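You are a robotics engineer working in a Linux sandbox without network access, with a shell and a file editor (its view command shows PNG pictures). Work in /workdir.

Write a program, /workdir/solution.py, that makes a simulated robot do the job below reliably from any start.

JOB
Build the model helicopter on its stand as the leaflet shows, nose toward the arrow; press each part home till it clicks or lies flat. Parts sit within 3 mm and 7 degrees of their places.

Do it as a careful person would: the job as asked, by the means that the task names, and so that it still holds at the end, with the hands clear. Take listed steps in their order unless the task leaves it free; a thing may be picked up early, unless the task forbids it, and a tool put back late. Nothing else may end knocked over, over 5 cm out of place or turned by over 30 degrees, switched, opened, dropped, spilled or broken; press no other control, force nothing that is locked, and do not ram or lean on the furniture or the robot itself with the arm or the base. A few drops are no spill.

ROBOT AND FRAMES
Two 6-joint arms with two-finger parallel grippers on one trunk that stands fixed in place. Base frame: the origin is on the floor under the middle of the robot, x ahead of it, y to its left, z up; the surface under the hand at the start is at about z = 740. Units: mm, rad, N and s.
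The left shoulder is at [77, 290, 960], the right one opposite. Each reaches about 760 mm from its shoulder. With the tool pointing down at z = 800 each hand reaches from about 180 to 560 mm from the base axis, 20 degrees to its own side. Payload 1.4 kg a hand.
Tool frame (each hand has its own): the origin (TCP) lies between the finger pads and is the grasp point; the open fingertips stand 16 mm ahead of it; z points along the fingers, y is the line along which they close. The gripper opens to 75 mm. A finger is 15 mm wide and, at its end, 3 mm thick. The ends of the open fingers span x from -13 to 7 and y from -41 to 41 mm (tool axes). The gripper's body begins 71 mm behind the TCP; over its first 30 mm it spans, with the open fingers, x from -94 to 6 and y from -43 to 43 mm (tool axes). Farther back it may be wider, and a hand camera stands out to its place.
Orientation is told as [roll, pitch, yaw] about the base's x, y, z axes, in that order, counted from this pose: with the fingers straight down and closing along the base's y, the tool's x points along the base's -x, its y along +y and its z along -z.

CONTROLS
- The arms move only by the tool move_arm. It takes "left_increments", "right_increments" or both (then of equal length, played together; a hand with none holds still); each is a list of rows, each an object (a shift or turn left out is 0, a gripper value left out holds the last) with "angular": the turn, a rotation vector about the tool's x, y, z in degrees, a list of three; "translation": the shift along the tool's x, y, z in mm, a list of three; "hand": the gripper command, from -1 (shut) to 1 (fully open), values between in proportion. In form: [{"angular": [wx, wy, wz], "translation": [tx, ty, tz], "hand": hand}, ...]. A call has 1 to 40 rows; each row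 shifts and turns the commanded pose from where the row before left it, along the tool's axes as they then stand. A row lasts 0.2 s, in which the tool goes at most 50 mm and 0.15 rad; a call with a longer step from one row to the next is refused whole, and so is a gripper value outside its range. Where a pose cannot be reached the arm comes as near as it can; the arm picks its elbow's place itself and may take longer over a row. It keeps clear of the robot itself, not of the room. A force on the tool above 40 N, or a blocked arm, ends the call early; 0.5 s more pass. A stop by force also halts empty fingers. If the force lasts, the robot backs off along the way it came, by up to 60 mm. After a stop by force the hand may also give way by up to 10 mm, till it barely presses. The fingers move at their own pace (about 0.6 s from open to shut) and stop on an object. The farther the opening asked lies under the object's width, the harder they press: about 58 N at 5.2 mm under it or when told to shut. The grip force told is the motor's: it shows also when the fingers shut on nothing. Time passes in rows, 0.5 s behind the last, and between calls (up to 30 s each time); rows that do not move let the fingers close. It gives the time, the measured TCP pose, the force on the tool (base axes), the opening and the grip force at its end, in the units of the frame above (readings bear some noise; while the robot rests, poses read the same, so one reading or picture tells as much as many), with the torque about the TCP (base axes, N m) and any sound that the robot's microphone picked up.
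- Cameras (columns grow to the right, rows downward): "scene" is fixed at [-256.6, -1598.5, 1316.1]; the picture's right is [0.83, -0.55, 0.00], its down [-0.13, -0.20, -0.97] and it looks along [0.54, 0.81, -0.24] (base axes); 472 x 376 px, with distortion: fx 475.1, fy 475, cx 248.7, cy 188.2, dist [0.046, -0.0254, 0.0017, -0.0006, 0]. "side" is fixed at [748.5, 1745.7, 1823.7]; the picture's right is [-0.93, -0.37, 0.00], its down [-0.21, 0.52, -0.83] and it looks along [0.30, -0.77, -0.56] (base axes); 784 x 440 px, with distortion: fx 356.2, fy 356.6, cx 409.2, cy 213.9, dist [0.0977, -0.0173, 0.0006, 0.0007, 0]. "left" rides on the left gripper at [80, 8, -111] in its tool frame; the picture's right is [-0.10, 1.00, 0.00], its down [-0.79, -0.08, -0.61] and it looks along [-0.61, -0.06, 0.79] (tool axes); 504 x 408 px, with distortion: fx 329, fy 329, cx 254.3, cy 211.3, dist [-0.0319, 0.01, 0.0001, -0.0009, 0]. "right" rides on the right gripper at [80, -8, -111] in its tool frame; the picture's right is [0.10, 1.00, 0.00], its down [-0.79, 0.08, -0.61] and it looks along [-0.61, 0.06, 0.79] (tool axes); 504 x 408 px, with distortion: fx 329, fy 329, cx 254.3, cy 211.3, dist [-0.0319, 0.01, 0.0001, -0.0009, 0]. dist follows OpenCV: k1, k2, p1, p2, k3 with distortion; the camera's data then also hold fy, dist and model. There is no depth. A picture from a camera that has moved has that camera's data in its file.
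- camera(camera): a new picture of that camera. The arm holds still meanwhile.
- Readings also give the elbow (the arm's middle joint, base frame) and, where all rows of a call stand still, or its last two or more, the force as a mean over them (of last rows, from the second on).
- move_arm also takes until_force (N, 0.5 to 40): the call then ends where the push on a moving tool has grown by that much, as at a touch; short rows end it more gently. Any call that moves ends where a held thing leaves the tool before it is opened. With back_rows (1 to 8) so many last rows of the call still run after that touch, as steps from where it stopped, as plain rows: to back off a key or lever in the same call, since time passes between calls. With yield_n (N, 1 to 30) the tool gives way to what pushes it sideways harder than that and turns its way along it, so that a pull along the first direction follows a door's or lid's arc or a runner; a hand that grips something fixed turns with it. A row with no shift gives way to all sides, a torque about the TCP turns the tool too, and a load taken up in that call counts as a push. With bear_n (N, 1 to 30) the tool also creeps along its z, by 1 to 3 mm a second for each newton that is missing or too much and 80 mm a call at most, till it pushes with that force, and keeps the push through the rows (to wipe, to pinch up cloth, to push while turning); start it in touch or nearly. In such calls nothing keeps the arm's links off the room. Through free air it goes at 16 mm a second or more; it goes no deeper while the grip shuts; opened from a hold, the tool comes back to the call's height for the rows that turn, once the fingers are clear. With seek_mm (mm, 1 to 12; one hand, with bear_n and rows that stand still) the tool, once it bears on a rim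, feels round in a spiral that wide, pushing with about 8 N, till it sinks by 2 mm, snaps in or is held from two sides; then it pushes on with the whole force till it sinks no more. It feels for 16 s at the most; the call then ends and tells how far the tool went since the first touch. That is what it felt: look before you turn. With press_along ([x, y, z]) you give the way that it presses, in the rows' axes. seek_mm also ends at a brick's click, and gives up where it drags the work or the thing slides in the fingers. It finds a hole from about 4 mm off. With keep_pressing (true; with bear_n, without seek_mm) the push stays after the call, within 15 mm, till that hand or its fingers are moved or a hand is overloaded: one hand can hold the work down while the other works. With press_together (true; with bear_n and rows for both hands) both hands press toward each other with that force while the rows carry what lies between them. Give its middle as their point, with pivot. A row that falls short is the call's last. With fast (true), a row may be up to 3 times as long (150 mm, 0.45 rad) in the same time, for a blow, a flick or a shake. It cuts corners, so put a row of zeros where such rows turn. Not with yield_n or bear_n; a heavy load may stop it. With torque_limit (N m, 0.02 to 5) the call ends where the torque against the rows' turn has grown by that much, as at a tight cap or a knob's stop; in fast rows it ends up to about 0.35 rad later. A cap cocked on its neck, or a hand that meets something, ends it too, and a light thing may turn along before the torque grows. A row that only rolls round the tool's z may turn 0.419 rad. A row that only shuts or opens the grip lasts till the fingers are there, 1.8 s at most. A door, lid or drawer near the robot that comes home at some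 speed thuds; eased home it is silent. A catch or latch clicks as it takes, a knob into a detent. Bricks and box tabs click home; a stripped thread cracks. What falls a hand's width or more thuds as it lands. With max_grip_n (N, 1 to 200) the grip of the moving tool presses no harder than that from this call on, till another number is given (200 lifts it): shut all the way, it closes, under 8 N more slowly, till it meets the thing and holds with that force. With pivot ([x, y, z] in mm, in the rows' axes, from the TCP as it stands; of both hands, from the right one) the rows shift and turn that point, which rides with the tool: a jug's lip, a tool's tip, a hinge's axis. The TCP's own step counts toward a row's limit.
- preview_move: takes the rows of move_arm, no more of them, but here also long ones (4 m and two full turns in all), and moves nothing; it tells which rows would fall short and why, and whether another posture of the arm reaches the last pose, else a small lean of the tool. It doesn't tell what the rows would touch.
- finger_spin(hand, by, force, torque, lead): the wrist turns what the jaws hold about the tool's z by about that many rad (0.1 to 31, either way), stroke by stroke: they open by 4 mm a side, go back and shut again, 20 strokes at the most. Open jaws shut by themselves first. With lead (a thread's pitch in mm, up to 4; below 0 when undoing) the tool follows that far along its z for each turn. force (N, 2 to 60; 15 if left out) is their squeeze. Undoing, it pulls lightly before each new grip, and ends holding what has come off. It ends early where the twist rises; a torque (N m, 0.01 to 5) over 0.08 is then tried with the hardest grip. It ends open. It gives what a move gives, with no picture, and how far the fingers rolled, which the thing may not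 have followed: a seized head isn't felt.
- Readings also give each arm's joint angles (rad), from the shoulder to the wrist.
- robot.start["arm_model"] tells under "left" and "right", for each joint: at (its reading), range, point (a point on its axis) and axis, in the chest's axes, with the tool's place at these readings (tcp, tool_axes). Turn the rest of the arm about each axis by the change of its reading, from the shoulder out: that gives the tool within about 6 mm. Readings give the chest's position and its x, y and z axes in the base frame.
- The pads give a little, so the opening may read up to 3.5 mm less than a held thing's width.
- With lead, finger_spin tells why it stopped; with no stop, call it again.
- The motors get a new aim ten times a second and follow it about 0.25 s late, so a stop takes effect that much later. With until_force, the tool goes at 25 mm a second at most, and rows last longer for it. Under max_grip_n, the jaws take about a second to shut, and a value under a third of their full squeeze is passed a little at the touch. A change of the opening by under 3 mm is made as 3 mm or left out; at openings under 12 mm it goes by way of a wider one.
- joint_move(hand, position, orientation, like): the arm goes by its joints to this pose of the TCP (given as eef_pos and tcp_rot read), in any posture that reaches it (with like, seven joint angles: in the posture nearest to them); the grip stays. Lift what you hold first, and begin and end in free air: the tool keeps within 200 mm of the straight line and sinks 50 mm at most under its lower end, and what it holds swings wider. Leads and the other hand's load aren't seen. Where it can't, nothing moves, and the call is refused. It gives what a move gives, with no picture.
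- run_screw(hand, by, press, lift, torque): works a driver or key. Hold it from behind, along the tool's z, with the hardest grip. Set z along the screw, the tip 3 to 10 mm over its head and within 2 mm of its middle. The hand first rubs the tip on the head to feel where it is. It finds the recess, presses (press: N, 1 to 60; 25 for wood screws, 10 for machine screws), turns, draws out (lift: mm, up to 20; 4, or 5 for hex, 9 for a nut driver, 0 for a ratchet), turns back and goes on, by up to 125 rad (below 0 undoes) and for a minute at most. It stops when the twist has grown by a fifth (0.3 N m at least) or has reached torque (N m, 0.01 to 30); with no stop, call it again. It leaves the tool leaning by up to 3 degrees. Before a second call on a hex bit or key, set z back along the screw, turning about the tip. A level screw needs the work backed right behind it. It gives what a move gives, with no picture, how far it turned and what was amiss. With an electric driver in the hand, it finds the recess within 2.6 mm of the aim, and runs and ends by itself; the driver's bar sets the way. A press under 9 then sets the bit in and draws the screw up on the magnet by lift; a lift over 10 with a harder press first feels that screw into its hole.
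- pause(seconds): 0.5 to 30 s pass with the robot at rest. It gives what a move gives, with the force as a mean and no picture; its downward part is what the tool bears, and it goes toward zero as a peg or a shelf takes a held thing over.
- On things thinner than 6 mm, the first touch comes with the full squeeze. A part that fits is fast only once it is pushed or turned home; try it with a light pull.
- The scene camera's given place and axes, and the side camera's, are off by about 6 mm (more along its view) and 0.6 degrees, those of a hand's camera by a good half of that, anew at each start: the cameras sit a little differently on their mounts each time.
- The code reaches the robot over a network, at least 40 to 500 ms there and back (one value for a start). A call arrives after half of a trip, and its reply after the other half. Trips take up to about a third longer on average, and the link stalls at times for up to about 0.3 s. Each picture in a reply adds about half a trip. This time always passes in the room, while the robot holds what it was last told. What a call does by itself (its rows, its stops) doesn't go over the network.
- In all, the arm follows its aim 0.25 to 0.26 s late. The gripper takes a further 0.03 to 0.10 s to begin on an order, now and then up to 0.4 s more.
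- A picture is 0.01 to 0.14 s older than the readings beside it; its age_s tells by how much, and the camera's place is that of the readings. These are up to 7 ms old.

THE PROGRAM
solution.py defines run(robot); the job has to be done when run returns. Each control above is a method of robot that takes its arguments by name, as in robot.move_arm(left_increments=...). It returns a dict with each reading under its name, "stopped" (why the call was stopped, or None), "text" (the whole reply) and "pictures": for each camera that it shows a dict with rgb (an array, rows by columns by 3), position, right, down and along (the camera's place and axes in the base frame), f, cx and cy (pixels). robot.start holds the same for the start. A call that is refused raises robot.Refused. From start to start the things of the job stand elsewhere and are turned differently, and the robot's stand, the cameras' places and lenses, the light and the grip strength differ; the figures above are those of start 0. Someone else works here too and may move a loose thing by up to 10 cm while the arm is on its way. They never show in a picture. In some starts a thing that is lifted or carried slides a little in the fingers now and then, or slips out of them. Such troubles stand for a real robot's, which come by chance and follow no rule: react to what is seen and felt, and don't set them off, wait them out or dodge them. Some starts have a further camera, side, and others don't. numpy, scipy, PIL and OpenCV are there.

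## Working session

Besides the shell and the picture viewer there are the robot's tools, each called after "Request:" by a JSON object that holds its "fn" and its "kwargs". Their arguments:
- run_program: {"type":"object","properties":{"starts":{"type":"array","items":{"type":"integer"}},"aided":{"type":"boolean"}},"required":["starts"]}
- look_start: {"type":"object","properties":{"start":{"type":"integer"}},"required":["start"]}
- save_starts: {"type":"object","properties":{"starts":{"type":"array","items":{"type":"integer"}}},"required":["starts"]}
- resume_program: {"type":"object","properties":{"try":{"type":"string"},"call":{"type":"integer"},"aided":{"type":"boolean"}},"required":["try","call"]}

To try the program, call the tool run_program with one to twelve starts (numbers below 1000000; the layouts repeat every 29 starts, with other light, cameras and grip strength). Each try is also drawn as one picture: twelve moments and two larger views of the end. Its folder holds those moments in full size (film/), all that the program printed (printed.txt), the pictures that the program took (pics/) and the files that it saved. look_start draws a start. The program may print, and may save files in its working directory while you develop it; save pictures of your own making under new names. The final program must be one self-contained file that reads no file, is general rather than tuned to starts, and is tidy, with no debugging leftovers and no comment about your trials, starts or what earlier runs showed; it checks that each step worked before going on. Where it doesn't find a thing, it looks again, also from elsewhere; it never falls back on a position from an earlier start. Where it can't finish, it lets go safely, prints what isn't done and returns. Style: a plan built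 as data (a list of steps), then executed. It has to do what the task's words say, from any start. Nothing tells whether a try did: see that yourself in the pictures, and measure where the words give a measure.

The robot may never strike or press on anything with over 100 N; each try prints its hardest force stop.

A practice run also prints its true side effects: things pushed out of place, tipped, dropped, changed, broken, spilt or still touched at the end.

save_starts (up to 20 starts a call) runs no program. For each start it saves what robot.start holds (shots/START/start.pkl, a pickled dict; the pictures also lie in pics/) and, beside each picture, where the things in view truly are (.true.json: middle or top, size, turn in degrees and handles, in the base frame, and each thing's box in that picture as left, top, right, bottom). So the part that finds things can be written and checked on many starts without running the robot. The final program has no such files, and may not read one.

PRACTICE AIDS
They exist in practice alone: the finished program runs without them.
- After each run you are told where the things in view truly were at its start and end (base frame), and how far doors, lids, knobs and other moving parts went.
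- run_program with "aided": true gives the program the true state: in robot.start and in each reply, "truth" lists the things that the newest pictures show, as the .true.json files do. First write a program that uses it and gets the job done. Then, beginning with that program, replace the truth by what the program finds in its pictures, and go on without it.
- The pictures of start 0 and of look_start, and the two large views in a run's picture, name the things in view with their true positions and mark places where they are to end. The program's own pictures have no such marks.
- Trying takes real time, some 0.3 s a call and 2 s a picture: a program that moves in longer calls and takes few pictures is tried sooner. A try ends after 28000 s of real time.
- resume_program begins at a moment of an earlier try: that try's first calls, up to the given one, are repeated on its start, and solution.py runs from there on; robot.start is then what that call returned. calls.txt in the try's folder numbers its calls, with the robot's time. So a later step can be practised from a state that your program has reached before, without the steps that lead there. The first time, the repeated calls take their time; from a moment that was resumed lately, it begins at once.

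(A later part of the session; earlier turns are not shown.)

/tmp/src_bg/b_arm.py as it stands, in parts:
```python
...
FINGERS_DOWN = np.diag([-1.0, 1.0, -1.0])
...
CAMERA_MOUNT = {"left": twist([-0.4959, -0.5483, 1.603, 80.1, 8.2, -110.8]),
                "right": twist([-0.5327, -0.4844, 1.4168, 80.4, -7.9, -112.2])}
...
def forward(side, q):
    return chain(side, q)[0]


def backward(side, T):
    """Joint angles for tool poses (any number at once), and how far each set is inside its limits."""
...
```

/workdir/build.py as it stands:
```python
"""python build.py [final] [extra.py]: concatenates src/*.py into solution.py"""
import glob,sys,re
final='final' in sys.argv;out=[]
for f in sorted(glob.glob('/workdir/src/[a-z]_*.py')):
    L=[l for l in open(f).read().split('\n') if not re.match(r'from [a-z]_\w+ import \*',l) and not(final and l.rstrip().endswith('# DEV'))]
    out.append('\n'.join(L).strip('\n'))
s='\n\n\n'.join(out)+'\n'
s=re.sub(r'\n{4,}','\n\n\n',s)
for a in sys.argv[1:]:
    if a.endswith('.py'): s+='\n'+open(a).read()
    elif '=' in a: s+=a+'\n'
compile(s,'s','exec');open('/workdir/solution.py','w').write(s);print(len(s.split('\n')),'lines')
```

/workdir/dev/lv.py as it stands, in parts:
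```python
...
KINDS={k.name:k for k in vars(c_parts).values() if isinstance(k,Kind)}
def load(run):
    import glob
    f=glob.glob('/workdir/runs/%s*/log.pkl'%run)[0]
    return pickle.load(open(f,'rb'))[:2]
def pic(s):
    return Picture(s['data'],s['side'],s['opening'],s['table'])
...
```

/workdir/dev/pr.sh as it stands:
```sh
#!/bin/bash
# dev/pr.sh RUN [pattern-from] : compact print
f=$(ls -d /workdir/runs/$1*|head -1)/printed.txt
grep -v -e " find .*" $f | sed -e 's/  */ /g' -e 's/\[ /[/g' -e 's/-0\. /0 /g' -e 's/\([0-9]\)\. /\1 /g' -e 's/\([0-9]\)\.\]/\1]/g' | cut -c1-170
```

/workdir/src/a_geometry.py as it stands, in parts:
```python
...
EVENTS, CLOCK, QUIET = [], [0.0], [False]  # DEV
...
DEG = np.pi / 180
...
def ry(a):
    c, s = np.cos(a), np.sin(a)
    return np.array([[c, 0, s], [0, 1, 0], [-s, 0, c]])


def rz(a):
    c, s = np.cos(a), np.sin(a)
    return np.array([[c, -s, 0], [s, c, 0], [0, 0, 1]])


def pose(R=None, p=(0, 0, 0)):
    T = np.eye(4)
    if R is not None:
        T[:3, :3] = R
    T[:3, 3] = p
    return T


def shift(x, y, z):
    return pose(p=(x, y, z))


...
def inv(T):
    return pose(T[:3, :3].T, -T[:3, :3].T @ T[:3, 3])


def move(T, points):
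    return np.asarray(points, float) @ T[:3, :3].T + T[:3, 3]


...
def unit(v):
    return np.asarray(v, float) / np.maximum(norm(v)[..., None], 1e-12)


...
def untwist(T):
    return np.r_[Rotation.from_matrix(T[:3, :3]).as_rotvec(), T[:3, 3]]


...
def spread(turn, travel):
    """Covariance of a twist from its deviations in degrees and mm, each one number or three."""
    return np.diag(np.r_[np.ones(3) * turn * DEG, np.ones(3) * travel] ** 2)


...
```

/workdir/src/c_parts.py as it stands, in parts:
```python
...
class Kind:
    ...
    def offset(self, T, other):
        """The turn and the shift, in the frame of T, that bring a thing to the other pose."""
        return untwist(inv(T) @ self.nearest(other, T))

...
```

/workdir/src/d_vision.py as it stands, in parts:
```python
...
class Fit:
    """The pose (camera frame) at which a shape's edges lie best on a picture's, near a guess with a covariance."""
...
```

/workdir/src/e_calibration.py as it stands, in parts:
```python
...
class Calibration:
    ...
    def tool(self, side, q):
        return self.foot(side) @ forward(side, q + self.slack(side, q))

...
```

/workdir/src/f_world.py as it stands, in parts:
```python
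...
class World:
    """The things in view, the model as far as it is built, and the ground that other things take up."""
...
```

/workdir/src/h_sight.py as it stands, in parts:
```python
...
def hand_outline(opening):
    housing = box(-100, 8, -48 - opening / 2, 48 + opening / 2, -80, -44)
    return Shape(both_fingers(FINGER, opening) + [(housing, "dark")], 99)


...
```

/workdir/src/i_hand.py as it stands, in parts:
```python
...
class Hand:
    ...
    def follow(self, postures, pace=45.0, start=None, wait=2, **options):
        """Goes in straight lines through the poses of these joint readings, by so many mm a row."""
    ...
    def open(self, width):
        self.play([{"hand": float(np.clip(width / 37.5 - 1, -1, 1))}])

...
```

```bash
cd /workdir && cat > e6.py <<'EOF'
def run(robot):
    world = World(); D = []
    hand = Hand(robot, "left", world)
    hand.open(0)
    def go(tag, qs, wait=0, pace=45):
        hand.follow(qs, pace, hand.aim, wait)
        D.append((tag, hand.aim.copy(), hand.q.copy(), hand.force.copy(), CLOCK[0]))
    for i, (x, y, head, lean, roll) in enumerate([(430, 90, -30, 10, 40), (400, 150, -20, -35, 0)]):
        R = rz(head * DEG) @ ry(-lean * DEG) @ rz(roll * DEG) @ FINGERS_DOWN
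        T = pose(R, np.array([x, y, 860]))
        q0 = backward("left", T)[0]
        go("start", [q0], 3)
        stair = list(range(1, 9)) + list(range(7, -9, -1)) + list(range(-7, 1))
        for k in stair:
            go("stair%d" % i, [q0 + k * np.array([.06, .08, .08, .15, .15, .15]) * DEG])
        for j in range(6):
            if i == 0:
                for k in (2, 4, 6, 8, 6, 4, 2, 0, -2, -4, -6, -8, -6, -4, -2, 0):
                    go("joint%d" % j, [q0 + k * np.array([.06, .08, .08, .15, .15, .15]) * DEG * np.eye(6)[j]])
        for r in (2, 4):
            for a in np.arange(0, 450, 30) * DEG:
                go("circle%d_%d" % (i, r), [backward("left", shift(r * np.cos(a), r * np.sin(a), 0) @ T)[0]])
        for n in range(6):
            qs = [backward("left", shift(*(5 * (1 - k / 24) * np.array([np.cos(k * 1.05 + n), np.sin(k * 1.05 + n), 0]))) @ T)[0] for k in range(25)]
            go("decay%d" % i, qs, 0)
        for n in range(6):
            qs = [q0 + (1 - k / 12) * (-1) ** (k // 2 + n) * np.array([.5, .7, .7, 1.2, 1.2, 1.2]) * DEG for k in range(13)]
            go("shake%d" % i, qs, 0)
        for n in range(4):
            go("rest%d" % i, [q0], 5)
    pickle.dump(D, open("stair.pkl", "wb"))
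EOF
python build.py e6.py
```

```text
1729 lines
```

Request:
{"fn": "run_program", "kwargs": {"starts": [0,2]}}

```text
start 0: the program ran to its end; ended at 297 s after 255 calls; force stops 0; side effects: none; picture: runs/018_start0/film.png
truly, at the start (base frame, mm): building stand middle [475.0, -10.0, 749.0], turned -90.0 degrees; flight battery middle [559.0, 420.0, 749.0], turned -98.0 degrees; swashplate middle [281.0, -204.0, 746.0], turned 137.0 degrees; lower rotor middle [628.0, 119.0, 747.0], turned -93.0 degrees; rotor spacer middle [568.0, 37.0, 749.0], turned -140.0 degrees; upper rotor middle [649.0, -174.0, 747.0], turned -93.0 degrees; landing gear middle [357.0, 197.0, 757.0], turned 132.0 degrees; helicopter frame middle [526.0, 211.0, 758.0], turned -80.0 degrees; motor middle [346.0, -267.0, 749.0], turned 82.0 degrees; motor middle [475.0, -350.0, 749.0], turned 86.0 degrees; main shaft middle [566.0, -383.0, 756.0], turned 164.0 degrees; receiver middle [551.0, -151.0, 749.0], turned 91.0 degrees; tail boom middle [410.0, -190.0, 757.0], turned 169.0 degrees; canopy middle [473.0, 423.0, 761.0], turned 73.0 degrees; flybar middle [346.0, -20.0, 749.0], turned 119.0 degrees; shaft block middle [572.0, -280.0, 755.0], turned -90.0 degrees
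truly, at the end (base frame, mm): building stand middle [475.0, -10.0, 749.0], turned -90.0 degrees; flight battery middle [559.0, 420.0, 749.0], turned -98.0 degrees; swashplate middle [281.0, -204.0, 746.0], turned 137.0 degrees; lower rotor middle [628.0, 119.0, 747.0], turned -93.0 degrees; rotor spacer middle [568.0, 37.0, 749.0], turned -140.0 degrees; upper rotor middle [649.0, -174.0, 747.0], turned -93.0 degrees; landing gear middle [357.0, 197.0, 757.0], turned 132.0 degrees; helicopter frame middle [526.0, 211.0, 758.0], turned -80.0 degrees; motor middle [346.0, -267.0, 749.0], turned 82.0 degrees; motor middle [475.0, -350.0, 749.0], turned 86.0 degrees; main shaft middle [566.0, -383.0, 756.0], turned 164.0 degrees; receiver middle [551.0, -151.0, 749.0], turned 91.0 degrees; tail boom middle [410.0, -190.0, 757.0], turned 169.0 degrees; canopy middle [473.0, 423.0, 761.0], turned 73.0 degrees; flybar middle [346.0, -20.0, 749.0], turned 119.0 degrees; shaft block middle [572.0, -280.0, 755.0], turned -90.0 degrees
  189    > left hand out of reach, approached as far as the arm can: row 5 (row 5: joint 4 at its end (1 is at the shoulder); short by 8.0 mm and 0.105 rad)

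start 2: the program ran to its end; ended at 336 s after 255 calls; force stops 0; side effects: none; picture: runs/018_start2/film.png
truly, at the start (base frame, mm): building stand middle [385.0, 79.0, 749.0], turned 47.0 degrees; flight battery middle [394.0, 509.0, 749.0], turned -70.0 degrees; swashplate middle [280.0, -193.0, 746.0], turned 14.0 degrees; lower rotor middle [627.0, 175.0, 747.0], turned -90.0 degrees; rotor spacer middle [511.0, 20.0, 749.0], turned -97.0 degrees; upper rotor middle [644.0, -117.0, 747.0], turned -92.0 degrees; landing gear middle [314.0, 279.0, 757.0], turned -175.0 degrees; helicopter frame middle [549.0, 238.0, 758.0], turned -100.0 degrees; motor middle [458.0, -68.0, 749.0], turned -64.0 degrees; motor middle [588.0, -37.0, 749.0], turned 139.0 degrees; main shaft middle [533.0, -238.0, 756.0], turned -3.0 degrees; receiver middle [314.0, -302.0, 749.0], turned 97.0 degrees; tail boom middle [569.0, -326.0, 757.0], turned -26.0 degrees; canopy middle [569.0, 514.0, 761.0], turned 110.0 degrees; flybar middle [391.0, -136.0, 749.0], turned -5.0 degrees; shaft block middle [572.0, -230.0, 755.0], turned -90.0 degrees
truly, at the end (base frame, mm): building stand middle [385.0, 79.0, 749.0], turned 47.0 degrees; flight battery middle [394.0, 509.0, 749.0], turned -70.0 degrees; swashplate middle [280.0, -193.0, 746.0], turned 14.0 degrees; lower rotor middle [627.0, 175.0, 747.0], turned -90.0 degrees; rotor spacer middle [511.0, 20.0, 749.0], turned -97.0 degrees; upper rotor middle [644.0, -117.0, 747.0], turned -92.0 degrees; landing gear middle [314.0, 279.0, 757.0], turned -175.0 degrees; helicopter frame middle [549.0, 238.0, 758.0], turned -100.0 degrees; motor middle [458.0, -68.0, 749.0], turned -64.0 degrees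; motor middle [588.0, -37.0, 749.0], turned 139.0 degrees; main shaft middle [533.0, -238.0, 756.0], turned -3.0 degrees; receiver middle [314.0, -302.0, 749.0], turned 97.0 degrees; tail boom middle [569.0, -326.0, 757.0], turned -26.0 degrees; canopy middle [569.0, 514.0, 761.0], turned 110.0 degrees; flybar middle [391.0, -136.0, 749.0], turned -5.0 degrees; shaft block middle [572.0, -230.0, 755.0], turned -90.0 degrees
  216    > left hand out of reach, approached as far as the arm can: row 5 (row 5: joint 4 at its end (1 is at the shoulder); short by 8.0 mm and 0.105 rad)
```

```bash
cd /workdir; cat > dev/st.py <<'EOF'
import sys,pickle
sys.path.insert(0,'/workdir/src')
from b_arm import *
np.set_printoptions(precision=2,suppress=True,linewidth=200)
for run in sys.argv[1:2]:
    D=pickle.load(open('/workdir/runs/%s/stair.pkl'%run,'rb'))
    q0=D[0][1]
    for tag,aim,q,f,t in D:
        if tag=='start': q0=aim
        if any(tag.startswith(a) for a in sys.argv[2:]):
            print(tag,'%.1f'%t,(aim-q0)/DEG,(q-q0)/DEG,(forward('left',q)-forward('left',q0))[:3,3])
EOF
python dev/st.py 018_start0 start stair0 joint0 joint3 | sed -e 's/  */ /g'
```

```text
start 3.2 [0. 0. 0. 0. 0. 0.] [-0.31 -0.09 -0.46 0.54 0.12 -0.56] [1.6 2.6 2.5]
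stair0 4.0 [0.06 0.08 0.08 0.15 0.15 0.15] [-0.16 -0.07 -0.22 0.43 0.22 -0.16] [0.4 1.9 1.3]
stair0 4.7 [0.12 0.16 0.16 0.3 0.3 0.3 ] [-0.21 -0.15 -0.01 0.23 0.12 -0.22] [0.3 2.1 1. ]
stair0 5.5 [0.18 0.24 0.24 0.45 0.45 0.45] [-0.09 0.27 -0.11 0.83 0.3 0.31] [-2.3 2.6 -1.6]
stair0 6.3 [0.24 0.32 0.32 0.6 0.6 0.6 ] [-0.07 0.18 0.36 0.49 0.27 0.33] [-3.3 2.8 -3. ]
stair0 7.1 [0.3 0.4 0.4 0.75 0.75 0.75] [-0.03 0.28 0.24 0.88 0.57 0.33] [-4.1 3.8 -3.3]
stair0 7.8 [0.36 0.48 0.48 0.9 0.9 0.9 ] [0.06 0.28 0.6 0.52 0.58 0.41] [-4.8 3.4 -4.8]
stair0 8.6 [0.42 0.56 0.56 1.05 1.05 1.05] [0.4 0.3 0.67 0.62 1. 0.8 ] [-6.2 2.4 -5.4]
stair0 9.4 [0.48 0.64 0.64 1.2 1.2 1.2 ] [0.4 0.83 0.44 1.34 1.08 1.26] [-8.5 3.5 -8.1]
stair0 10.3 [0.42 0.56 0.56 1.05 1.05 1.05] [0.24 0.8 0.78 0.55 1. 1.14] [-6.7 3.7 -9.3]
stair0 11.1 [0.36 0.48 0.48 0.9 0.9 0.9 ] [0.3 0.76 0.34 0.79 0.91 0.79] [-5.7 2.7 -7.2]
stair0 11.9 [0.3 0.4 0.4 0.75 0.75 0.75] [0.32 0.78 0.28 0.82 0.93 0.91] [-5.6 2.5 -7.1]
stair0 12.6 [0.24 0.32 0.32 0.6 0.6 0.6 ] [0.26 0.74 0.1 0.89 0.9 0.84] [-4.7 2.5 -6. ]
stair0 13.4 [0.18 0.24 0.24 0.45 0.45 0.45] [0.14 0.57 0.4 0.22 0.89 0.45] [-3. 2.9 -6.1]
stair0 14.2 [0.12 0.16 0.16 0.3 0.3 0.3 ] [0.23 0.58 0.2 0.24 0.39 0.56] [-3.1 0.5 -5.1]
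stair0 15.0 [0.06 0.08 0.08 0.15 0.15 0.15] [ 0.21 0.55 -0.1 0.31 0.46 0.24] [-1.7 0.4 -3.7]
stair0 15.8 [0. 0. 0. 0. 0. 0.] [ 0.15 0.16 0.27 -0.33 0.44 0.18] [-0.3 0.2 -2.5]
stair0 16.5 [-0.06 -0.08 -0.08 -0.15 -0.15 -0.15] [-0.1 0.21 0. -0.2 -0.01 0.06] [ 0.8 0.4 -1.5]
stair0 17.3 [-0.12 -0.16 -0.16 -0.3 -0.3 -0.3 ] [ 0.13 0.24 -0.28 -0.08 0.06 -0.12] [ 0.9 -1.2 -0.5]
stair0 18.1 [-0.18 -0.24 -0.24 -0.45 -0.45 -0.45] [-0.01 0.15 -0.37 -0.07 0.03 -0.16] [ 1.9 -0.6 0.5]
stair0 18.9 [-0.24 -0.32 -0.32 -0.6 -0.6 -0.6 ] [-0.23 0.02 -0.22 -0.56 -0.57 -0.71] [ 3.2 -1. 1.1]
stair0 19.7 [-0.3 -0.4 -0.4 -0.75 -0.75 -0.75] [-0.28 -0.01 -0.9 -0.35 -0.47 -0.64] [ 6.1 -1.7 4.3]
stair0 20.4 [-0.36 -0.48 -0.48 -0.9 -0.9 -0.9 ] [-0.26 0.01 -0.85 -0.6 -0.49 -0.63] [ 6.6 -2.2 3.9]
stair0 21.5 [-0.42 -0.56 -0.56 -1.05 -1.05 -1.05] [-0.22 -0.09 -0.9 -0.78 -0.89 -1.05] [ 7. -3.7 5.1]
stair0 22.3 [-0.48 -0.64 -0.64 -1.2 -1.2 -1.2 ] [-0.4 -0.07 -0.97 -0.8 -0.99 -1.11] [ 7.9 -2.9 5.3]
stair0 23.1 [-0.42 -0.56 -0.56 -1.05 -1.05 -1.05] [-0.43 -0.14 -0.83 -0.87 -1. -1.15] [ 7.7 -2.5 5.2]
stair0 23.9 [-0.36 -0.48 -0.48 -0.9 -0.9 -0.9 ] [-0.36 -0.17 -0.65 -0.95 -0.89 -1.08] [ 7.1 -2.5 4.6]
stair0 24.6 [-0.3 -0.4 -0.4 -0.75 -0.75 -0.75] [-0.32 -0.15 -0.71 -0.43 -0.84 -0.83] [ 5.3 -2. 4.6]
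stair0 25.5 [-0.24 -0.32 -0.32 -0.6 -0.6 -0.6 ] [-0.24 -0.26 -0.52 -0.58 -0.93 -0.8 ] [ 4.7 -2.7 4.6]
stair0 26.3 [-0.18 -0.24 -0.24 -0.45 -0.45 -0.45] [-0.28 -0.24 -0.41 -0.39 -0.39 -0.46] [ 4.3 -0.7 3.7]
stair0 27.1 [-0.12 -0.16 -0.16 -0.3 -0.3 -0.3 ] [-0.12 -0.05 -0.5 -0.12 -0.36 -0.38] [ 2.9 -1.3 2.7]
stair0 27.9 [-0.06 -0.08 -0.08 -0.15 -0.15 -0.15] [-0.1 -0.04 -0.26 -0.21 -0.33 -0.35] [ 2. -1. 1.6]
stair0 28.7 [0. 0. 0. 0. 0. 0.] [-0.23 0.22 -0.57 0.32 0.02 0.05] [2.1 0.9 0.9]
joint0 29.5 [0.12 0. 0. 0. 0. 0. ] [ 0.09 0.17 -0.56 0.27 0.1 0.12] [ 1.3 -1.1 1.2]
joint0 30.3 [0.24 0. 0. 0. 0. 0. ] [ 0.17 0.19 -0.53 0.34 0.09 0.16] [ 0.5 -1.5 0.9]
joint0 31.1 [0.36 0. 0. 0. 0. 0. ] [ 0.27 0.14 -0.31 0.17 0.05 -0.08] [-0.3 -1.9 0.3]
joint0 31.9 [0.48 0. 0. 0. 0. 0. ] [ 0.39 0.12 -0.28 0.16 0.05 -0.08] [-0.8 -2.6 0.3]
joint0 32.6 [0.36 0. 0. 0. 0. 0. ] [ 0.33 0.11 -0.26 0.15 0.06 -0.03] [-0.6 -2.2 0.3]
joint0 33.4 [0.24 0. 0. 0. 0. 0. ] [ 0.22 0.06 -0.18 0.12 0.06 -0.02] [-0.4 -1.4 0.3]
joint0 34.2 [0.12 0. 0. 0. 0. 0. ] [ 0.1 0.11 -0.28 0.17 0.04 -0.14] [ 0.2 -0.7 0.4]
joint0 35.0 [0. 0. 0. 0. 0. 0.] [ 0.12 0.1 -0.26 0.17 0.04 -0.12] [ 0.1 -0.8 0.4]
joint0 35.8 [-0.12 0. 0. 0. 0. 0. ] [-0.1 0.18 -0.32 0.15 0.07 0.07] [1.2 0.4 0.1]
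joint0 36.5 [-0.24 0. 0. 0. 0. 0. ] [-0.23 0.11 -0.21 0.1 0.07 0.05] [1.4 1.4 0.1]
joint0 37.3 [-0.36 0. 0. 0. 0. 0. ] [-0.22 0.12 -0.22 0.11 0.07 0.06] [1.4 1.3 0.1]
joint0 38.1 [-0.48 0. 0. 0. 0. 0. ] [-0.39 0.14 -0.26 0.12 0.06 0. ] [2.1 2.4 0.1]
joint0 38.9 [-0.36 0. 0. 0. 0. 0. ] [-0.35 0.15 -0.27 0.13 0.07 0.04] [2. 2.1 0.1]
joint0 39.6 [-0.24 0. 0. 0. 0. 0. ] [-0.24 0.1 -0.19 0.1 0.07 0.04] [1.4 1.5 0.1]
joint0 40.5 [-0.12 0. 0. 0. 0. 0. ] [-0.19 0.12 -0.02 0.11 0.06 0.04] [ 0.3 1.6 -0.8]
joint0 41.2 [0. 0. 0. 0. 0. 0.] [-0.04 0.16 -0.05 0.1 0.08 0.2 ] [-0.1 0.5 -0.9]
joint3 67.2 [0. 0. 0. 0.3 0. 0. ] [-0.1 0.15 -0.04 0.1 0.04 -0.04] [ 0. 1. -0.9]
joint3 68.0 [0. 0. 0. 0.6 0. 0. ] [-0.08 0.34 -0.37 0.89 0.07 0.03] [-1.7 1.7 -0.9]
joint3 68.7 [0. 0. 0. 0.9 0. 0. ] [-0.04 0.28 -0.05 0.78 0.1 0.08] [-2.9 2. -1.9]
joint3 69.5 [0. 0. 0. 1.2 0. 0. ] [-0.07 0.14 0.42 0.73 0.19 0.07] [-4.6 3.3 -2.9]
joint3 70.3 [0. 0. 0. 0.9 0. 0. ] [-0.12 0.16 0.2 0.82 0.04 0.02] [-3.9 3. -2.1]
joint3 71.1 [0. 0. 0. 0.6 0. 0. ] [-0.07 0.16 -0.05 0.75 0.07 0.04] [-2.5 2. -1. ]
joint3 71.8 [0. 0. 0. 0.3 0. 0. ] [-0.05 0.12 0.01 0.47 0.12 0.04] [-1.7 1.6 -1. ]
joint3 72.6 [0. 0. 0. 0. 0. 0.] [-0.09 0.25 -0.14 0.35 0. -0. ] [-0.7 1.1 -1.2]
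joint3 73.4 [ 0. 0. 0. -0.3 0. 0. ] [-0.02 0.19 -0.18 -0.01 0.06 0.02] [ 0.8 0. -0.6]
joint3 74.2 [ 0. 0. 0. -0.6 0. 0. ] [-0.07 0.08 -0.02 -0.5 0.05 0.06] [ 2.2 -0.4 -0.4]
joint3 75.0 [ 0. 0. 0. -0.9 0. 0. ] [-0.09 0.21 -0.17 -0.82 0.09 0.12] [ 4.1 -1. -0.7]
joint3 75.8 [ 0. 0. 0. -1.2 0. 0. ] [ 0.02 0.07 0.09 -1.62 0.04 0.18] [ 5.6 -2.9 -0.6]
joint3 76.5 [ 0. 0. 0. -0.9 0. 0. ] [-0.08 0.1 0.08 -1.16 0.1 0.12] [ 4.3 -1.2 -0.9]
joint3 77.3 [ 0. 0. 0. -0.6 0. 0. ] [-0.08 0.08 0.52 -1.21 0.02 0.04] [ 2.2 -0.4 -2.7]
joint3 78.1 [ 0. 0. 0. -0.3 0. 0. ] [-0.05 0.02 0.64 -1.19 0.12 0.07] [ 1.7 -0.1 -2.8]
joint3 78.9 [0. 0. 0. 0. 0. 0.] [ 0.01 0.09 0.25 -0.34 0.08 0.11] [ 0. 0.1 -1.7]
start 188.7 [0. 0. 0. 0. 0. 0.] [ 0.25 -24.31 37.57 -31.21 -2.48 12.45] [ 17.06 -27.03 1.77]
```

```bash
cd /workdir && cat > /tmp/a.py <<'EOF'
import sys,pickle
sys.path.insert(0,'/workdir/src')
from b_arm import *
np.set_printoptions(precision=2,suppress=True,linewidth=200)
D=pickle.load(open('/workdir/runs/015_start0/stiff.pkl','rb'))
print({k:v for k,v in D[5]['r'].items()})
E=[];P=[]
for d in D:
    r=d['r'];k=[k for k in r if k.startswith('left') and 'joint' in k][0]
    j=np.array(r[k])[[0,1,3,4,5,6]]
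    q=backward('left',d['T'])[0]
    E.append((q-j)/DEG);P.append(untwist(inv(forward('left',j))@d['T'])/([DEG]*3+[1]*3))
E=np.array(E);P=np.array(P);print(E.mean(0),E.std(0));print(P.mean(0),P.std(0));print(P[:25])
EOF
python /tmp/a.py;  python dev/st.py 018_start0 circle0 decay0 shake0 rest0| sed -e 's/  */ /g'
```

```text
{'stopped': None, 'text': "time: 9.7\nleft_eef_pos: [261.4, 330.8, 766.8]\nleft_tcp_rot: [0.007, 0.0, 0.0]\nleft_contact_force: [-0.6, 0.1, -0.5]\nleft_mean force: [-0.21, -0.16, 1.04]\nleft_wrist_torque: [0.06, 0.01, -0.02]\nleft_gripper_width: 0.0\nleft_grasp_force: 42.1\nleft_joint angles: [-0.12, 0.305, 0.0, 2.452, 0.382, 1.578, -0.12]\nleft_elbow: [159.1, 312.0, 1211.9]\nright_eef_pos: [348.9, -186.3, 956.8]\nright_tcp_rot: [0.005, 0.0, -0.003]\nright_contact_force: [-0.8, -0.2, -0.2]\nright_mean force: [-0.25, 0.06, -0.14]\nright_wrist_torque: [0.01, -0.01, 0.02]\nright_gripper_width: 74.9\nright_grasp_force: 0.0\nright_joint angles: [0.326, 0.305, 0.0, 1.564, 1.271, 1.566, 0.33]\nright_elbow: [154.0, -267.9, 1212.1]\nleft joints allow a turn about the tool's z of: [2.094, -2.269]\nchest position: [-0.1, 0.1, 960.1]\nchest axes: [[1.0, 0.0, 0.0], [0.0, 1.0, 0.0], [0.0, 0.0, 1.0]]", 'time': 9.7, 'left_eef_pos': [261.4, 330.8, 766.8], 'left_tcp_rot': [0.007, 0.0, 0.0], 'left_contact_force': [-0.6, 0.1, -0.5], 'left_mean force': [-0.21, -0.16, 1.04], 'left_wrist_torque': [0.06, 0.01, -0.02], 'left_gripper_width': 0.0, 'left_grasp_force': 42.1, 'left_joint angles': [-0.12, 0.305, 0.0, 2.452, 0.382, 1.578, -0.12], 'left_elbow': [159.1, 312.0, 1211.9], 'right_eef_pos': [348.9, -186.3, 956.8], 'right_tcp_rot': [0.005, 0.0, -0.003], 'right_contact_force': [-0.8, -0.2, -0.2], 'right_mean force': [-0.25, 0.06, -0.14], 'right_wrist_torque': [0.01, -0.01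, 0.02], 'right_gripper_width': 74.9, 'right_grasp_force': 0.0, 'right_joint angles': [0.326, 0.305, 0.0, 1.564, 1.271, 1.566, 0.33], 'right_elbow': [154.0, -267.9, 1212.1], "left joints allow a turn about the tool's z of": [2.094, -2.269], 'chest position': [-0.1, 0.1, 960.1], 'chest axes': [[1.0, 0.0, 0.0], [0.0, 1.0, 0.0], [0.0, 0.0, 1.0]]}
[ 0.    0.   -0.01  0.    0.    0.  ] [0.04 0.05 0.07 0.07 0.05 0.05]
[-0.    0.   -0.   -0.03 -0.   -0.01] [0.05 0.06 0.05 0.33 0.25 0.21]
[[-0.02 -0.01 -0.    0.05  0.01  0.07]
 [ 0.02 -0.07  0.06 -0.25 -0.13 -0.11]
 [ 0.03  0.1  -0.11  0.42 -0.03  0.28]
 [ 0.02 -0.07 -0.11  0.1   0.24  0.19]
 [ 0.02  0.04  0.   -0.35  0.13 -0.15]
 [ 0.03  0.1   0.    0.11 -0.01  0.05]
 [ 0.02  0.04  0.    0.05 -0.05 -0.11]
 [ 0.01 -0.07 -0.06  0.13  0.11 -0.09]
 [ 0.03 -0.02  0.    0.34 -0.23 -0.12]
 [ 0.02  0.04  0.    0.74 -0.19  0.18]
 [ 0.01 -0.02  0.    0.39  0.06 -0.08]
 [-0.    0.04  0.    0.61  0.14  0.11]
 [-0.01 -0.07 -0.   -0.16 -0.01 -0.26]
 [-0.01  0.04  0.    0.23  0.04  0.01]
 [-0.03  0.05 -0.06 -0.12  0.27  0.13]
 [-0.05 -0.09 -0.06 -0.51  0.02 -0.1 ]
 [-0.03  0.11  0.    0.77  0.04  0.08]
 [-0.01  0.   -0.    0.16  0.43 -0.16]
 [-0.06 -0.05 -0.01 -0.48 -0.14  0.12]
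 [-0.02 -0.03 -0.   -0.19 -0.04 -0.08]
 [ 0.04 -0.02  0.05 -0.26 -0.27 -0.2 ]
 [ 0.05 -0.02  0.05 -0.27  0.02  0.07]
 [ 0.05 -0.14  0.11 -0.33 -0.28 -0.13]
 [ 0.07  0.04 -0.   -0.07 -0.2   0.04]
 [-0.04 -0.07 -0.12 -0.4   0.35  0.09]]
circle0_2 104.6 [-0.12 0.4 -0.66 0.26 -0.02 -0.11] [-0.03 0.38 -0.97 0.58 0.17 -0.28] [ 2.3 -0.1 1.4]
circle0_2 105.4 [-0.22 0.25 -0.41 0.16 -0.04 -0.22] [-0.09 0.32 -0.91 0.51 0.07 -0.33] [ 2.4 -0. 1.6]
circle0_2 106.1 [-0.27 0.03 -0.06 0.03 -0.05 -0.26] [-0.07 0.26 -0.41 0.33 0.18 -0.19] [ 0.8 0.9 -0.2]
circle0_2 106.9 [-0.24 -0.19 0.31 -0.12 -0.04 -0.24] [-0.09 0.29 -0.24 0.39 0.12 -0.3 ] [-0.3 1.5 -1.1]
circle0_2 107.8 [-0.15 -0.37 0.6 -0.23 -0.03 -0.15] [-0.08 0.22 0.02 0.2 0.12 -0.28] [-0.8 1.6 -1.7]
circle0_2 108.6 [-0.02 -0.44 0.72 -0.28 -0. -0.02] [ 0.05 0.09 0.47 -0.04 0.15 -0.15] [-2.3 1.3 -2.7]
circle0_2 109.4 [ 0.12 -0.4 0.65 -0.26 0.02 0.11] [ 0.12 0.09 0.45 -0.03 0.17 -0.08] [-2.5 0.8 -2.7]
circle0_2 110.2 [ 0.22 -0.25 0.41 -0.16 0.04 0.22] [0.23 0.19 0.32 0. 0.18 0.02] [-2.5 -0.1 -2.8]
circle0_2 111.0 [ 0.27 -0.03 0.05 -0.02 0.05 0.26] [ 0.07 0.09 -0.16 0.11 0.04 0.07] [ 0. -0.5 -0. ]
circle0_2 111.7 [ 0.24 0.19 -0.32 0.12 0.04 0.24] [ 0.17 0.15 -0.2 0.16 0.14 0.11] [-0.3 -0.9 -0.3]
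circle0_2 112.5 [ 0.15 0.37 -0.6 0.24 0.03 0.15] [ 0.15 0.23 -0.57 0.3 0.11 0.08] [ 0.9 -1.4 0.8]
circle0_2 113.3 [ 0.02 0.44 -0.73 0.29 0. 0.02] [ 0.05 0.26 -0.54 0.23 0.09 -0.03] [ 1.3 -0.7 0.4]
circle0_2 114.1 [-0.12 0.4 -0.66 0.26 -0.02 -0.11] [-0.03 0.23 -0.53 0.26 0.1 0.02] [ 1.5 -0.2 0.6]
circle0_2 114.9 [-0.22 0.25 -0.41 0.16 -0.04 -0.22] [-0.1 0.29 -0.56 0.22 0.08 -0.05] [1.9 0.2 0.3]
circle0_2 115.6 [-0.27 0.03 -0.06 0.03 -0.05 -0.26] [-0.13 0.31 -0.47 0.22 0.14 -0.08] [ 1.6 0.8 -0.3]
circle0_4 116.4 [-0.23 0.8 -1.33 0.53 -0.04 -0.23] [-0.13 0.61 -1.22 0.45 0.02 -0.09] [ 3.8 -0.6 0.9]
circle0_4 117.2 [-0.44 0.5 -0.83 0.33 -0.08 -0.43] [-0.27 0.55 -1.23 0.46 0.11 -0.24] [4.5 0.6 1.3]
circle0_4 118.0 [-0.53 0.07 -0.12 0.05 -0.09 -0.52] [-0.43 0.56 -0.3 0.2 0.02 -0.4 ] [ 1.4 3.2 -2.7]
circle0_4 118.8 [-0.48 -0.38 0.62 -0.24 -0.08 -0.47] [-0.34 0.08 0.39 -0.06 0.07 -0.32] [-0.5 3.5 -2.3]
circle0_4 119.5 [-0.3 -0.73 1.19 -0.46 -0.05 -0.3 ] [-0.29 -0.31 1.01 -0.29 0.06 -0.38] [-2.3 3.9 -2.2]
circle0_4 120.3 [-0.04 -0.88 1.44 -0.56 -0.01 -0.04] [-0.09 -0.55 1.47 -0.52 0.09 -0.19] [-4. 3.1 -2.5]
circle0_4 121.1 [ 0.23 -0.79 1.3 -0.51 0.04 0.23] [ 0.12 -0.53 1.39 -0.5 0.08 0.03] [-4.5 1.4 -2.3]
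circle0_4 121.9 [ 0.44 -0.5 0.81 -0.32 0.08 0.44] [ 0.31 -0.49 0.99 -0.45 0.06 0.19] [-3.4 -0.8 -0.8]
circle0_4 122.7 [ 0.53 -0.06 0.1 -0.05 0.09 0.52] [ 0.34 -0.3 0.27 -0.35 0.18 0.29] [-0.5 -2.2 0.9]
circle0_4 123.5 [ 0.48 0.39 -0.64 0.25 0.08 0.47] [ 0.35 0.23 -0.62 0.1 0.11 0.31] [ 1.2 -3.3 1. ]
circle0_4 124.2 [ 0.3 0.74 -1.22 0.47 0.05 0.29] [ 0.25 0.41 -0.89 0.19 0.1 0.22] [ 2.2 -3. 0.9]
circle0_4 125.0 [ 0.04 0.89 -1.47 0.58 0.01 0.04] [ 0.13 0.44 -0.99 0.26 0.09 0.16] [ 2.8 -2.3 1.1]
circle0_4 125.8 [-0.23 0.8 -1.33 0.53 -0.04 -0.23] [-0.12 0.45 -1.2 0.37 0.11 -0.1 ] [ 4.3 -0.7 1.9]
circle0_4 126.6 [-0.44 0.5 -0.83 0.33 -0.08 -0.43] [-0.34 0.51 -1.09 0.37 0.09 -0.31] [4.5 1.2 1. ]
circle0_4 127.3 [-0.53 0.07 -0.12 0.05 -0.09 -0.52] [-0.44 0.43 -0.43 0.28 0.06 -0.48] [ 2. 3.2 -1.3]
decay0 132.9 [0. 0. 0. 0. 0. 0.] [ 0.05 -0.02 0.12 -0.1 0.06 -0.01] [-0.3 -0.1 -0.4]
decay0 138.5 [0. 0. 0. 0. 0. 0.] [-0.08 0.21 0.16 -0.25 0.11 -0.03] [ 0.3 0.9 -2.2]
decay0 144.1 [0. 0. 0. 0. 0. 0.] [-0.03 0.25 -0.04 0. 0.06 0.04] [ 0. 0.4 -1.6]
decay0 149.7 [0. 0. 0. 0. 0. 0.] [-0.07 0.2 -0.29 0.21 0.11 -0.07] [ 0.7 0.6 -0.2]
decay0 155.3 [0. 0. 0. 0. 0. 0.] [ 0. 0.15 -0.18 0.03 0.06 -0.01] [ 0.6 -0.1 -0.3]
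decay0 160.9 [0. 0. 0. 0. 0. 0.] [-0. 0.09 0.07 -0.17 0.06 -0.01] [ 0.2 0.1 -1. ]
shake0 164.1 [0. 0. 0. 0. 0. 0.] [-0.08 0.54 -0.32 0.01 0.16 -0.08] [ 1.2 0.7 -2.5]
shake0 167.3 [0. 0. 0. 0. 0. 0.] [-0.08 0.14 -0.1 -0.09 0.09 -0.04] [ 1. 0.5 -0.6]
shake0 170.4 [0. 0. 0. 0. 0. 0.] [-0.1 0.25 -0.08 -0.32 -0.08 -0.22] [ 1.4 -0. -1.4]
shake0 173.6 [0. 0. 0. 0. 0. 0.] [-0.13 0.32 -0.28 0.14 0.22 0.04] [ 1.1 1.2 -1.2]
shake0 176.8 [0. 0. 0. 0. 0. 0.] [-0.11 0.23 0. -0.25 -0.08 -0.06] [ 0.9 0.3 -1.6]
shake0 180.0 [0. 0. 0. 0. 0. 0.] [ 0.09 0.42 -0.65 0.41 0.21 -0.03] [ 0.9 -0.5 -0.3]
rest0 181.8 [0. 0. 0. 0. 0. 0.] [ 0.11 0.52 -0.83 0.6 0.27 -0. ] [ 0.9 -0.5 -0.3]
rest0 183.6 [0. 0. 0. 0. 0. 0.] [ 0.13 0.51 -0.81 0.59 0.27 0.02] [ 0.8 -0.6 -0.3]
rest0 185.3 [0. 0. 0. 0. 0. 0.] [ 0.13 0.52 -0.8 0.57 0.27 0.02] [ 0.8 -0.6 -0.4]
rest0 187.1 [0. 0. 0. 0. 0. 0.] [ 0.13 0.52 -0.8 0.57 0.27 0.02] [ 0.8 -0.6 -0.4]
```

```bash
cd /workdir && head -3 runs/017_start2/calls.txt; cat > /tmp/a.py <<'EOF'
import sys
sys.path.insert(0,'/workdir/dev')
from lv import *
np.set_printoptions(precision=1,suppress=True,linewidth=200)
for run in ['016_start0','017_start0','016_start2','017_start2']:
    S,E=load(run);print(run)
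    for tag,n,name,a in E:
        if tag in('grip','held'):
            p=pic(S[n]);k=KINDS[name];T=a[0][0]
            if tag=='grip': A=T
            if name not in('motor','receiver'): continue
            scr=[(hand_outline(round(p.opening)),inv(CAMERA_MOUNT[p.side]),0.7)]
            f=Fit(p,k.shape,T,spread(1,.5),scr)
            c=lambda X:move(X,k.shape.middle)
            u=unit(c(A));d=c(f.own)-c(A);tool=CAMERA_MOUNT[p.side][:3,:3]
            print(' ',tag,n,name,'q%.2f'%f.quality,'own depth %.1f'%(d@u),'sd %.1f'%np.sqrt(u@f.own[:3,:3]@f.own_cov[3:,3:]@f.own[:3,:3].T@u),'across',tool@(d-(d@u)*u),'est',tool@(c(T)-c(A)),'rot',tool@A[:3,:3]@k.offset(A,f.own)[:3]/DEG)
EOF
python /tmp/a.py | sed -e 's/  */ /g'
```

```text
1 6.9 s move_arm
2 12.4 s move_arm
3 12.6 s camera
016_start0
 grip 41 motor q0.40 own depth -1.0 sd 5.8 across [-0.3 -0.7 -0.2] est [0. 0. 0.] rot [-0.5 1.6 -0.4]
 held 42 motor q0.88 own depth 2.7 sd 3.6 across [-0.9 0.3 -0.6] est [-3. 0. 2.6] rot [0.1 7.8 0.4]
 held 43 motor q0.87 own depth 3.6 sd 3.6 across [-1. 0.3 -0.6] est [-3.6 -0. 3.3] rot [0.3 7.6 0.7]
 held 44 motor q0.88 own depth 3.6 sd 3.6 across [-1. 0.4 -0.6] est [-3.8 -0. 3.6] rot [0.2 7.7 0.5]
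 held 45 motor q0.87 own depth 3.6 sd 3.6 across [-1. 0.3 -0.6] est [-3.9 -0.1 3.7] rot [0.3 7.6 0.6]
 held 46 motor q0.88 own depth 3.5 sd 3.6 across [-1. 0.4 -0.6] est [-3.9 -0. 3.7] rot [0.1 7.7 0.5]
 held 47 motor q0.89 own depth 3.3 sd 3.6 across [-1. 0.3 -0.6] est [-3.9 -0. 3.6] rot [0.1 7.7 0.5]
 grip 50 motor q0.74 own depth -0.2 sd 2.8 across [0.1 0.1 0.1] est [0. 0. 0.] rot [-0.5 0.1 -0.7]
 held 51 motor q0.82 own depth 0.9 sd 2.8 across [-0. 0.1 -0. ] est [-0.2 -0.1 0.1] rot [-0.6 -0.5 -0.7]
 held 52 motor q0.81 own depth 0.9 sd 2.8 across [-0. 0.1 -0. ] est [-0.2 -0.1 0.2] rot [-0.6 -0.4 -0.7]
 held 53 motor q0.83 own depth 0.9 sd 2.8 across [-0. 0. -0.] est [-0.3 -0.1 0.3] rot [-0.4 -0.5 -0.5]
 held 54 motor q0.82 own depth 0.8 sd 2.8 across [-0. 0.1 -0. ] est [-0.2 -0.1 0.2] rot [-0.6 -0.5 -0.7]
 held 55 motor q0.81 own depth 0.8 sd 2.8 across [-0. 0.1 -0. ] est [-0.2 -0.1 0.1] rot [-0.6 -0.5 -0.7]
 held 56 motor q0.79 own depth 1.2 sd 2.7 across [0.5 0.3 0.4] est [-0.9 0.4 2.5] rot [-0.3 -2.6 -0.3]
 held 57 motor q0.76 own depth 1.2 sd 2.7 across [0.5 0.4 0.3] est [-0.9 0.4 2.4] rot [-0.3 -3. -0.3]
017_start0
 grip 36 motor q0.41 own depth -1.0 sd 5.1 across [0.1 0.1 0.1] est [0. 0. 0.] rot [0.2 0.8 0.2]
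 held 37 motor q0.88 own depth 2.8 sd 3.5 across [-0.9 0.1 -0.6] est [-1.1 -0.1 0.5] rot [0.2 8.3 0.4]
 held 38 motor q0.87 own depth 3.7 sd 3.6 across [-0.9 0.2 -0.6] est [-1.4 -0.1 0.5] rot [0. 8.4 0.3]
 held 39 motor q0.86 own depth 3.7 sd 3.5 across [-1. 0.1 -0.6] est [-1.8 -0. 0.7] rot [0.2 8.3 0.5]
 held 40 motor q0.84 own depth 3.5 sd 3.5 across [-1. 0.1 -0.6] est [-2.1 -0. 0.9] rot [0.3 8.3 0.6]
 held 41 motor q0.86 own depth 3.3 sd 3.5 across [-0.9 0.2 -0.6] est [-2.3 -0. 1.1] rot [0.1 8.2 0.3]
 held 42 motor q0.88 own depth 3.6 sd 3.5 across [-1. 0.1 -0.6] est [-2.5 -0. 1.3] rot [0.6 8. 0.9]
 held 43 motor q0.86 own depth 3.7 sd 3.5 across [-1. 0.1 -0.6] est [-2.6 -0. 1.5] rot [0.4 8.1 0.6]
 held 44 motor q0.88 own depth 4.0 sd 3.5 across [-1. 0.2 -0.6] est [-2.8 -0. 1.7] rot [0.2 8.2 0.4]
 held 45 motor q0.86 own depth 4.0 sd 3.5 across [-1. 0.1 -0.6] est [-2.9 -0.1 1.8] rot [0.4 8. 0.7]
 held 46 motor q0.87 own depth 4.0 sd 3.5 across [-0.9 0.2 -0.6] est [-3. -0.1 2. ] rot [0.2 8.1 0.5]
016_start2
 grip 39 motor q0.57 own depth -1.1 sd 3.1 across [ 0. -0.1 -0. ] est [0. 0. 0.] rot [0.1 0.2 0.1]
 held 40 motor q0.81 own depth 0.6 sd 2.8 across [ 0.3 -0.1 0.2] est [-0.2 -0. 0.9] rot [-0.3 -1. -0.3]
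 held 41 motor q0.90 own depth 0.5 sd 2.8 across [ 0.2 -0.2 0.2] est [-0.6 -0.2 1.3] rot [ 0.3 -1.4 0.4]
 held 42 motor q0.89 own depth 0.5 sd 2.8 across [ 0.2 -0.2 0.1] est [-0.8 -0.2 1.6] rot [ 0.3 -1.4 0.4]
 held 43 motor q0.87 own depth 0.6 sd 2.8 across [ 0.2 -0.2 0.1] est [-0.9 -0.3 1.8] rot [ 0.2 -1.4 0.2]
 held 44 motor q0.85 own depth 0.6 sd 2.8 across [ 0.2 -0.2 0.2] est [-1. -0.3 2. ] rot [ 0.3 -1.2 0.3]
 held 45 motor q0.44 own depth 5.1 sd 2.9 across [2.4 0.1 1.6] est [-0.6 -0.2 5.9] rot [-2.3 -4. -2.2]
 held 46 motor q0.48 own depth 5.5 sd 2.9 across [2.5 0. 1.7] est [-0.7 -0.2 6.1] rot [-2.1 -3.8 -2. ]
017_start2
 grip 35 motor q0.59 own depth -1.3 sd 3.1 across [-0. 0.1 -0. ] est [0. 0. 0.] rot [-0.6 0.5 -0.6]
 held 36 motor q0.80 own depth -0.0 sd 2.8 across [-0. -0.5 -0.1] est [-0.1 -0.3 -0.1] rot [ 0.7 -0.9 0.7]
 held 37 motor q0.86 own depth -0.2 sd 2.8 across [-0.1 -0.5 -0.1] est [-0.1 -0.4 -0.2] rot [ 0.7 -1.3 0.7]
 held 38 motor q0.71 own depth -0.4 sd 2.7 across [-0.3 -0.6 -0.2] est [-0. -0.5 -0.2] rot [ 1.1 -2.7 1.2]
 grip 41 motor q0.77 own depth 0.5 sd 2.1 across [0.1 0.1 0. ] est [0. 0. 0.] rot [-0.2 0.7 0.3]
 held 42 motor q0.77 own depth -0.4 sd 2.0 across [-0.3 -0.2 -0.2] est [-0.2 -0.1 -0.2] rot [ 0.5 0.1 -0.8]
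 held 43 motor q0.67 own depth -0.9 sd 2.0 across [-0.2 0. -0.1] est [-0.1 -0.2 -0.3] rot [ 0.1 1.1 -0.2]
 held 44 motor q0.36 own depth -1.0 sd 3.9 across [-0.2 -0.2 -0.1] est [-0.1 -0.2 -0.4] rot [ 0.7 0.5 -1.3]
 grip 47 receiver q0.70 own depth 1.9 sd 2.5 across [-0. 0. -0.] est [0. 0. 0.] rot [-0.7 0.2 -0.3]
 held 48 receiver q0.59 own depth 1.2 sd 2.7 across [ 0. -0.2 0. ] est [-0.2 -0.1 0.4] rot [ 0.3 0.5 -0.5]
 held 49 receiver q0.52 own depth -0.3 sd 2.8 across [ 0.2 -0.1 0.1] est [-0.1 -0.1 0.4] rot [-0.2 1.5 -0.2]
 held 50 receiver q0.53 own depth 0.4 sd 2.7 across [-0.2 -0.1 -0.1] est [-0.3 -0.1 0.3] rot [ 0.5 -1.1 0.1]
 held 51 receiver q0.46 own depth 2.5 sd 3.0 across [-0.2 0. -0.1] est [-0.3 -0. 0.4] rot [ 3.4 -0.6 1.6]
 held 52 receiver q0.52 own depth -0.6 sd 2.9 across [-0.2 -0.2 -0.1] est [-0.3 -0.1 0.2] rot [ 0.6 -0.9 -0. ]
 held 53 receiver q0.55 own depth 0.7 sd 2.7 across [ 0.1 -0.1 0.1] est [-0.2 -0.1 0.4] rot [0.2 0.7 0.1]
 held 54 receiver q0.54 own depth 1.1 sd 2.9 across [ 0.1 -0. 0.1] est [-0.2 -0.1 0.5] rot [0. 0.6 0.1]
 held 55 receiver q0.53 own depth 0.8 sd 2.8 across [ 0.2 -0. 0.1] est [-0.1 -0.1 0.6] rot [-0.4 1.4 -0.4]
 held 56 receiver q0.53 own depth 0.9 sd 2.8 across [-0.1 -0.1 -0.1] est [-0.4 -0.1 0.5] rot [ 0.5 -0.7 0.1]
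```

```bash
cd /workdir && dev/pr.sh 017_start0 | tail -n 62 | head -44 | cut -c1-140; python dev/lv.py 017_start0 36-41 z=3.5 bright
```

```text
 260 motor l+45w18 l-45w18
 271 down [0 0.6 -1.4] None [0.7 -1 0.7]
 274 shut [-1 0.6 0 ] width 17.5 18 [-0.1 0.1 0.6]
 274 grip [-0.7 -0.2 -0.7 -1.5 0.3 0.2] q 0.68 49
 275 motor l-44w17
 285 in hand [-1.1 7.8 0 ] [-1.9 -0.4 -1 ] q 0.89
 285 locate frame [0 -0.1 1.7 -1.9 1.3 -0.3] q 0.83 558
 285 seen [-0.7 7.8 -0.5 -4.4 0 18.1]
 285 motor l-37w17
 288 in hand [0.2 -0.2 0 ] [0.3 0.1 -0.2] q 0.88
 288 locate frame [0 -0.1 1.4 -0.4 0.1 0.3] q 0.79 567
 288 seen [0.4 -0.2 -0.1 0.1 -1.8 20.3]
 292 above [-0.2 0.1 0.1 0 0.2 14 ] F [-1 0.4 -0.1] w 17.5
 294 down [-0.4 0.1 0.1 -0.7 -1.6 7.2] F [-2.9 0.6 1.4] w 17.5
 296 bear [-0.5 0 0.1 1 -1.4 5.6] F [-1.2 0.7 6.3] w 17.5
 296 in hand [0.1 -0.2 0 ] [0.2 0.1 -0.4] q 0.84
 296 locate frame [0 0.1 1.5 -2.9 0.5 -1.1] q 0.8 549
 296 seen [-0.4 0.1 0.1 -1.3 -1.4 6.7]
 304 above [-0.3 -0.2 0.1 0.1 -0.7 12.4] F [1 -0.2 0.3] w 17.5
 306 down [-0.3 0.8 0.1 -1.9 -1.1 8.3] F [-2.5 0.6 1.6] w 17.5
 308 bear [-0.1 0.6 0.1 -2.2 -0.5 6.1] F [1.4 0.6 6.4] w 17.5
 308 in hand [0 -0.2 0 ] [0.2 0 -0.3] q 0.84
 308 locate frame [0 0.1 1.5 -2.5 0.5 -1.1] q 0.8 554
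 308 seen [-0.1 0.3 0.1 -1.5 -0.4 5.7]
 316 above [-0.4 0 0.1 0.7 -1.4 10.8] F [0.5 0.3 0 ] w 17.5
 318 down [-0.3 0.2 0 -0.6 -1.1 8.1] F [-0.5 0.3 1.1] w 17.5
 321 bear [-0.3 0.3 -0.1 -1.1 -0.1 6.1] F [0.8 0.9 7 ] w 17.5
 321 in hand [0.1 -0.1 0 ] [0.1 0 -0.3] q 0.82
 321 locate frame [0 0.1 1.3 -1.9 -0.1 -1.2] q 0.81 556
 321 seen [-0.3 0.1 0 -0.2 -0.3 5.9]
 329 above [0.1 0.1 0.4 -0.6 0.7 11.7] F [0.4 0.1 0.2] w 17.5
 331 down [0.2 0.4 0.1 -0.8 -0.9 7.5] F [-0.5 0.4 1.1] w 17.5
 334 bear [0.2 0.3 0 -0.9 -0.5 5.5] F [0.2 0.5 6.4] w 17.5
 334 in hand [0 -0.1 0 ] [0.1 0 -0.3] q 0.84
 334 locate frame [0.1 0.1 1.5 -2.2 0.2 -1.1] q 0.8 551
 334 seen [0.2 0.3 -0.1 -1.5 -0.4 5 ]
 341 above [-0.4 -0.2 0 0.2 -1.3 13 ] F [-3.4 0.6 0.1] w 17.5
 344 down [0 0.6 -0.1 -0.5 -1 7.3] F [-0.5 -0.3 1 ] w 17.5
 346 bear [0 0.5 0 -0.3 -0.7 5.1] F [0.7 0 6.2] w 17.5
 346 in hand [0 -0.1 0 ] [0.1 0 -0.2] q 0.84
 346 locate frame [0.1 0.1 1.6 -3.4 0.8 -1.4] q 0.81 556
 346 seen [0 0.3 0 -1.2 -0.3 5.1]
 354 above [-0.3 0.2 0.2 -0.4 -0.4 14.8] F [0 0 0.1] w 17.5
 357 down [-0.6 0.7 -0.6 -1.9 -0.5 7.4] F [-1.4 0.7 1.1] w 17.5
```

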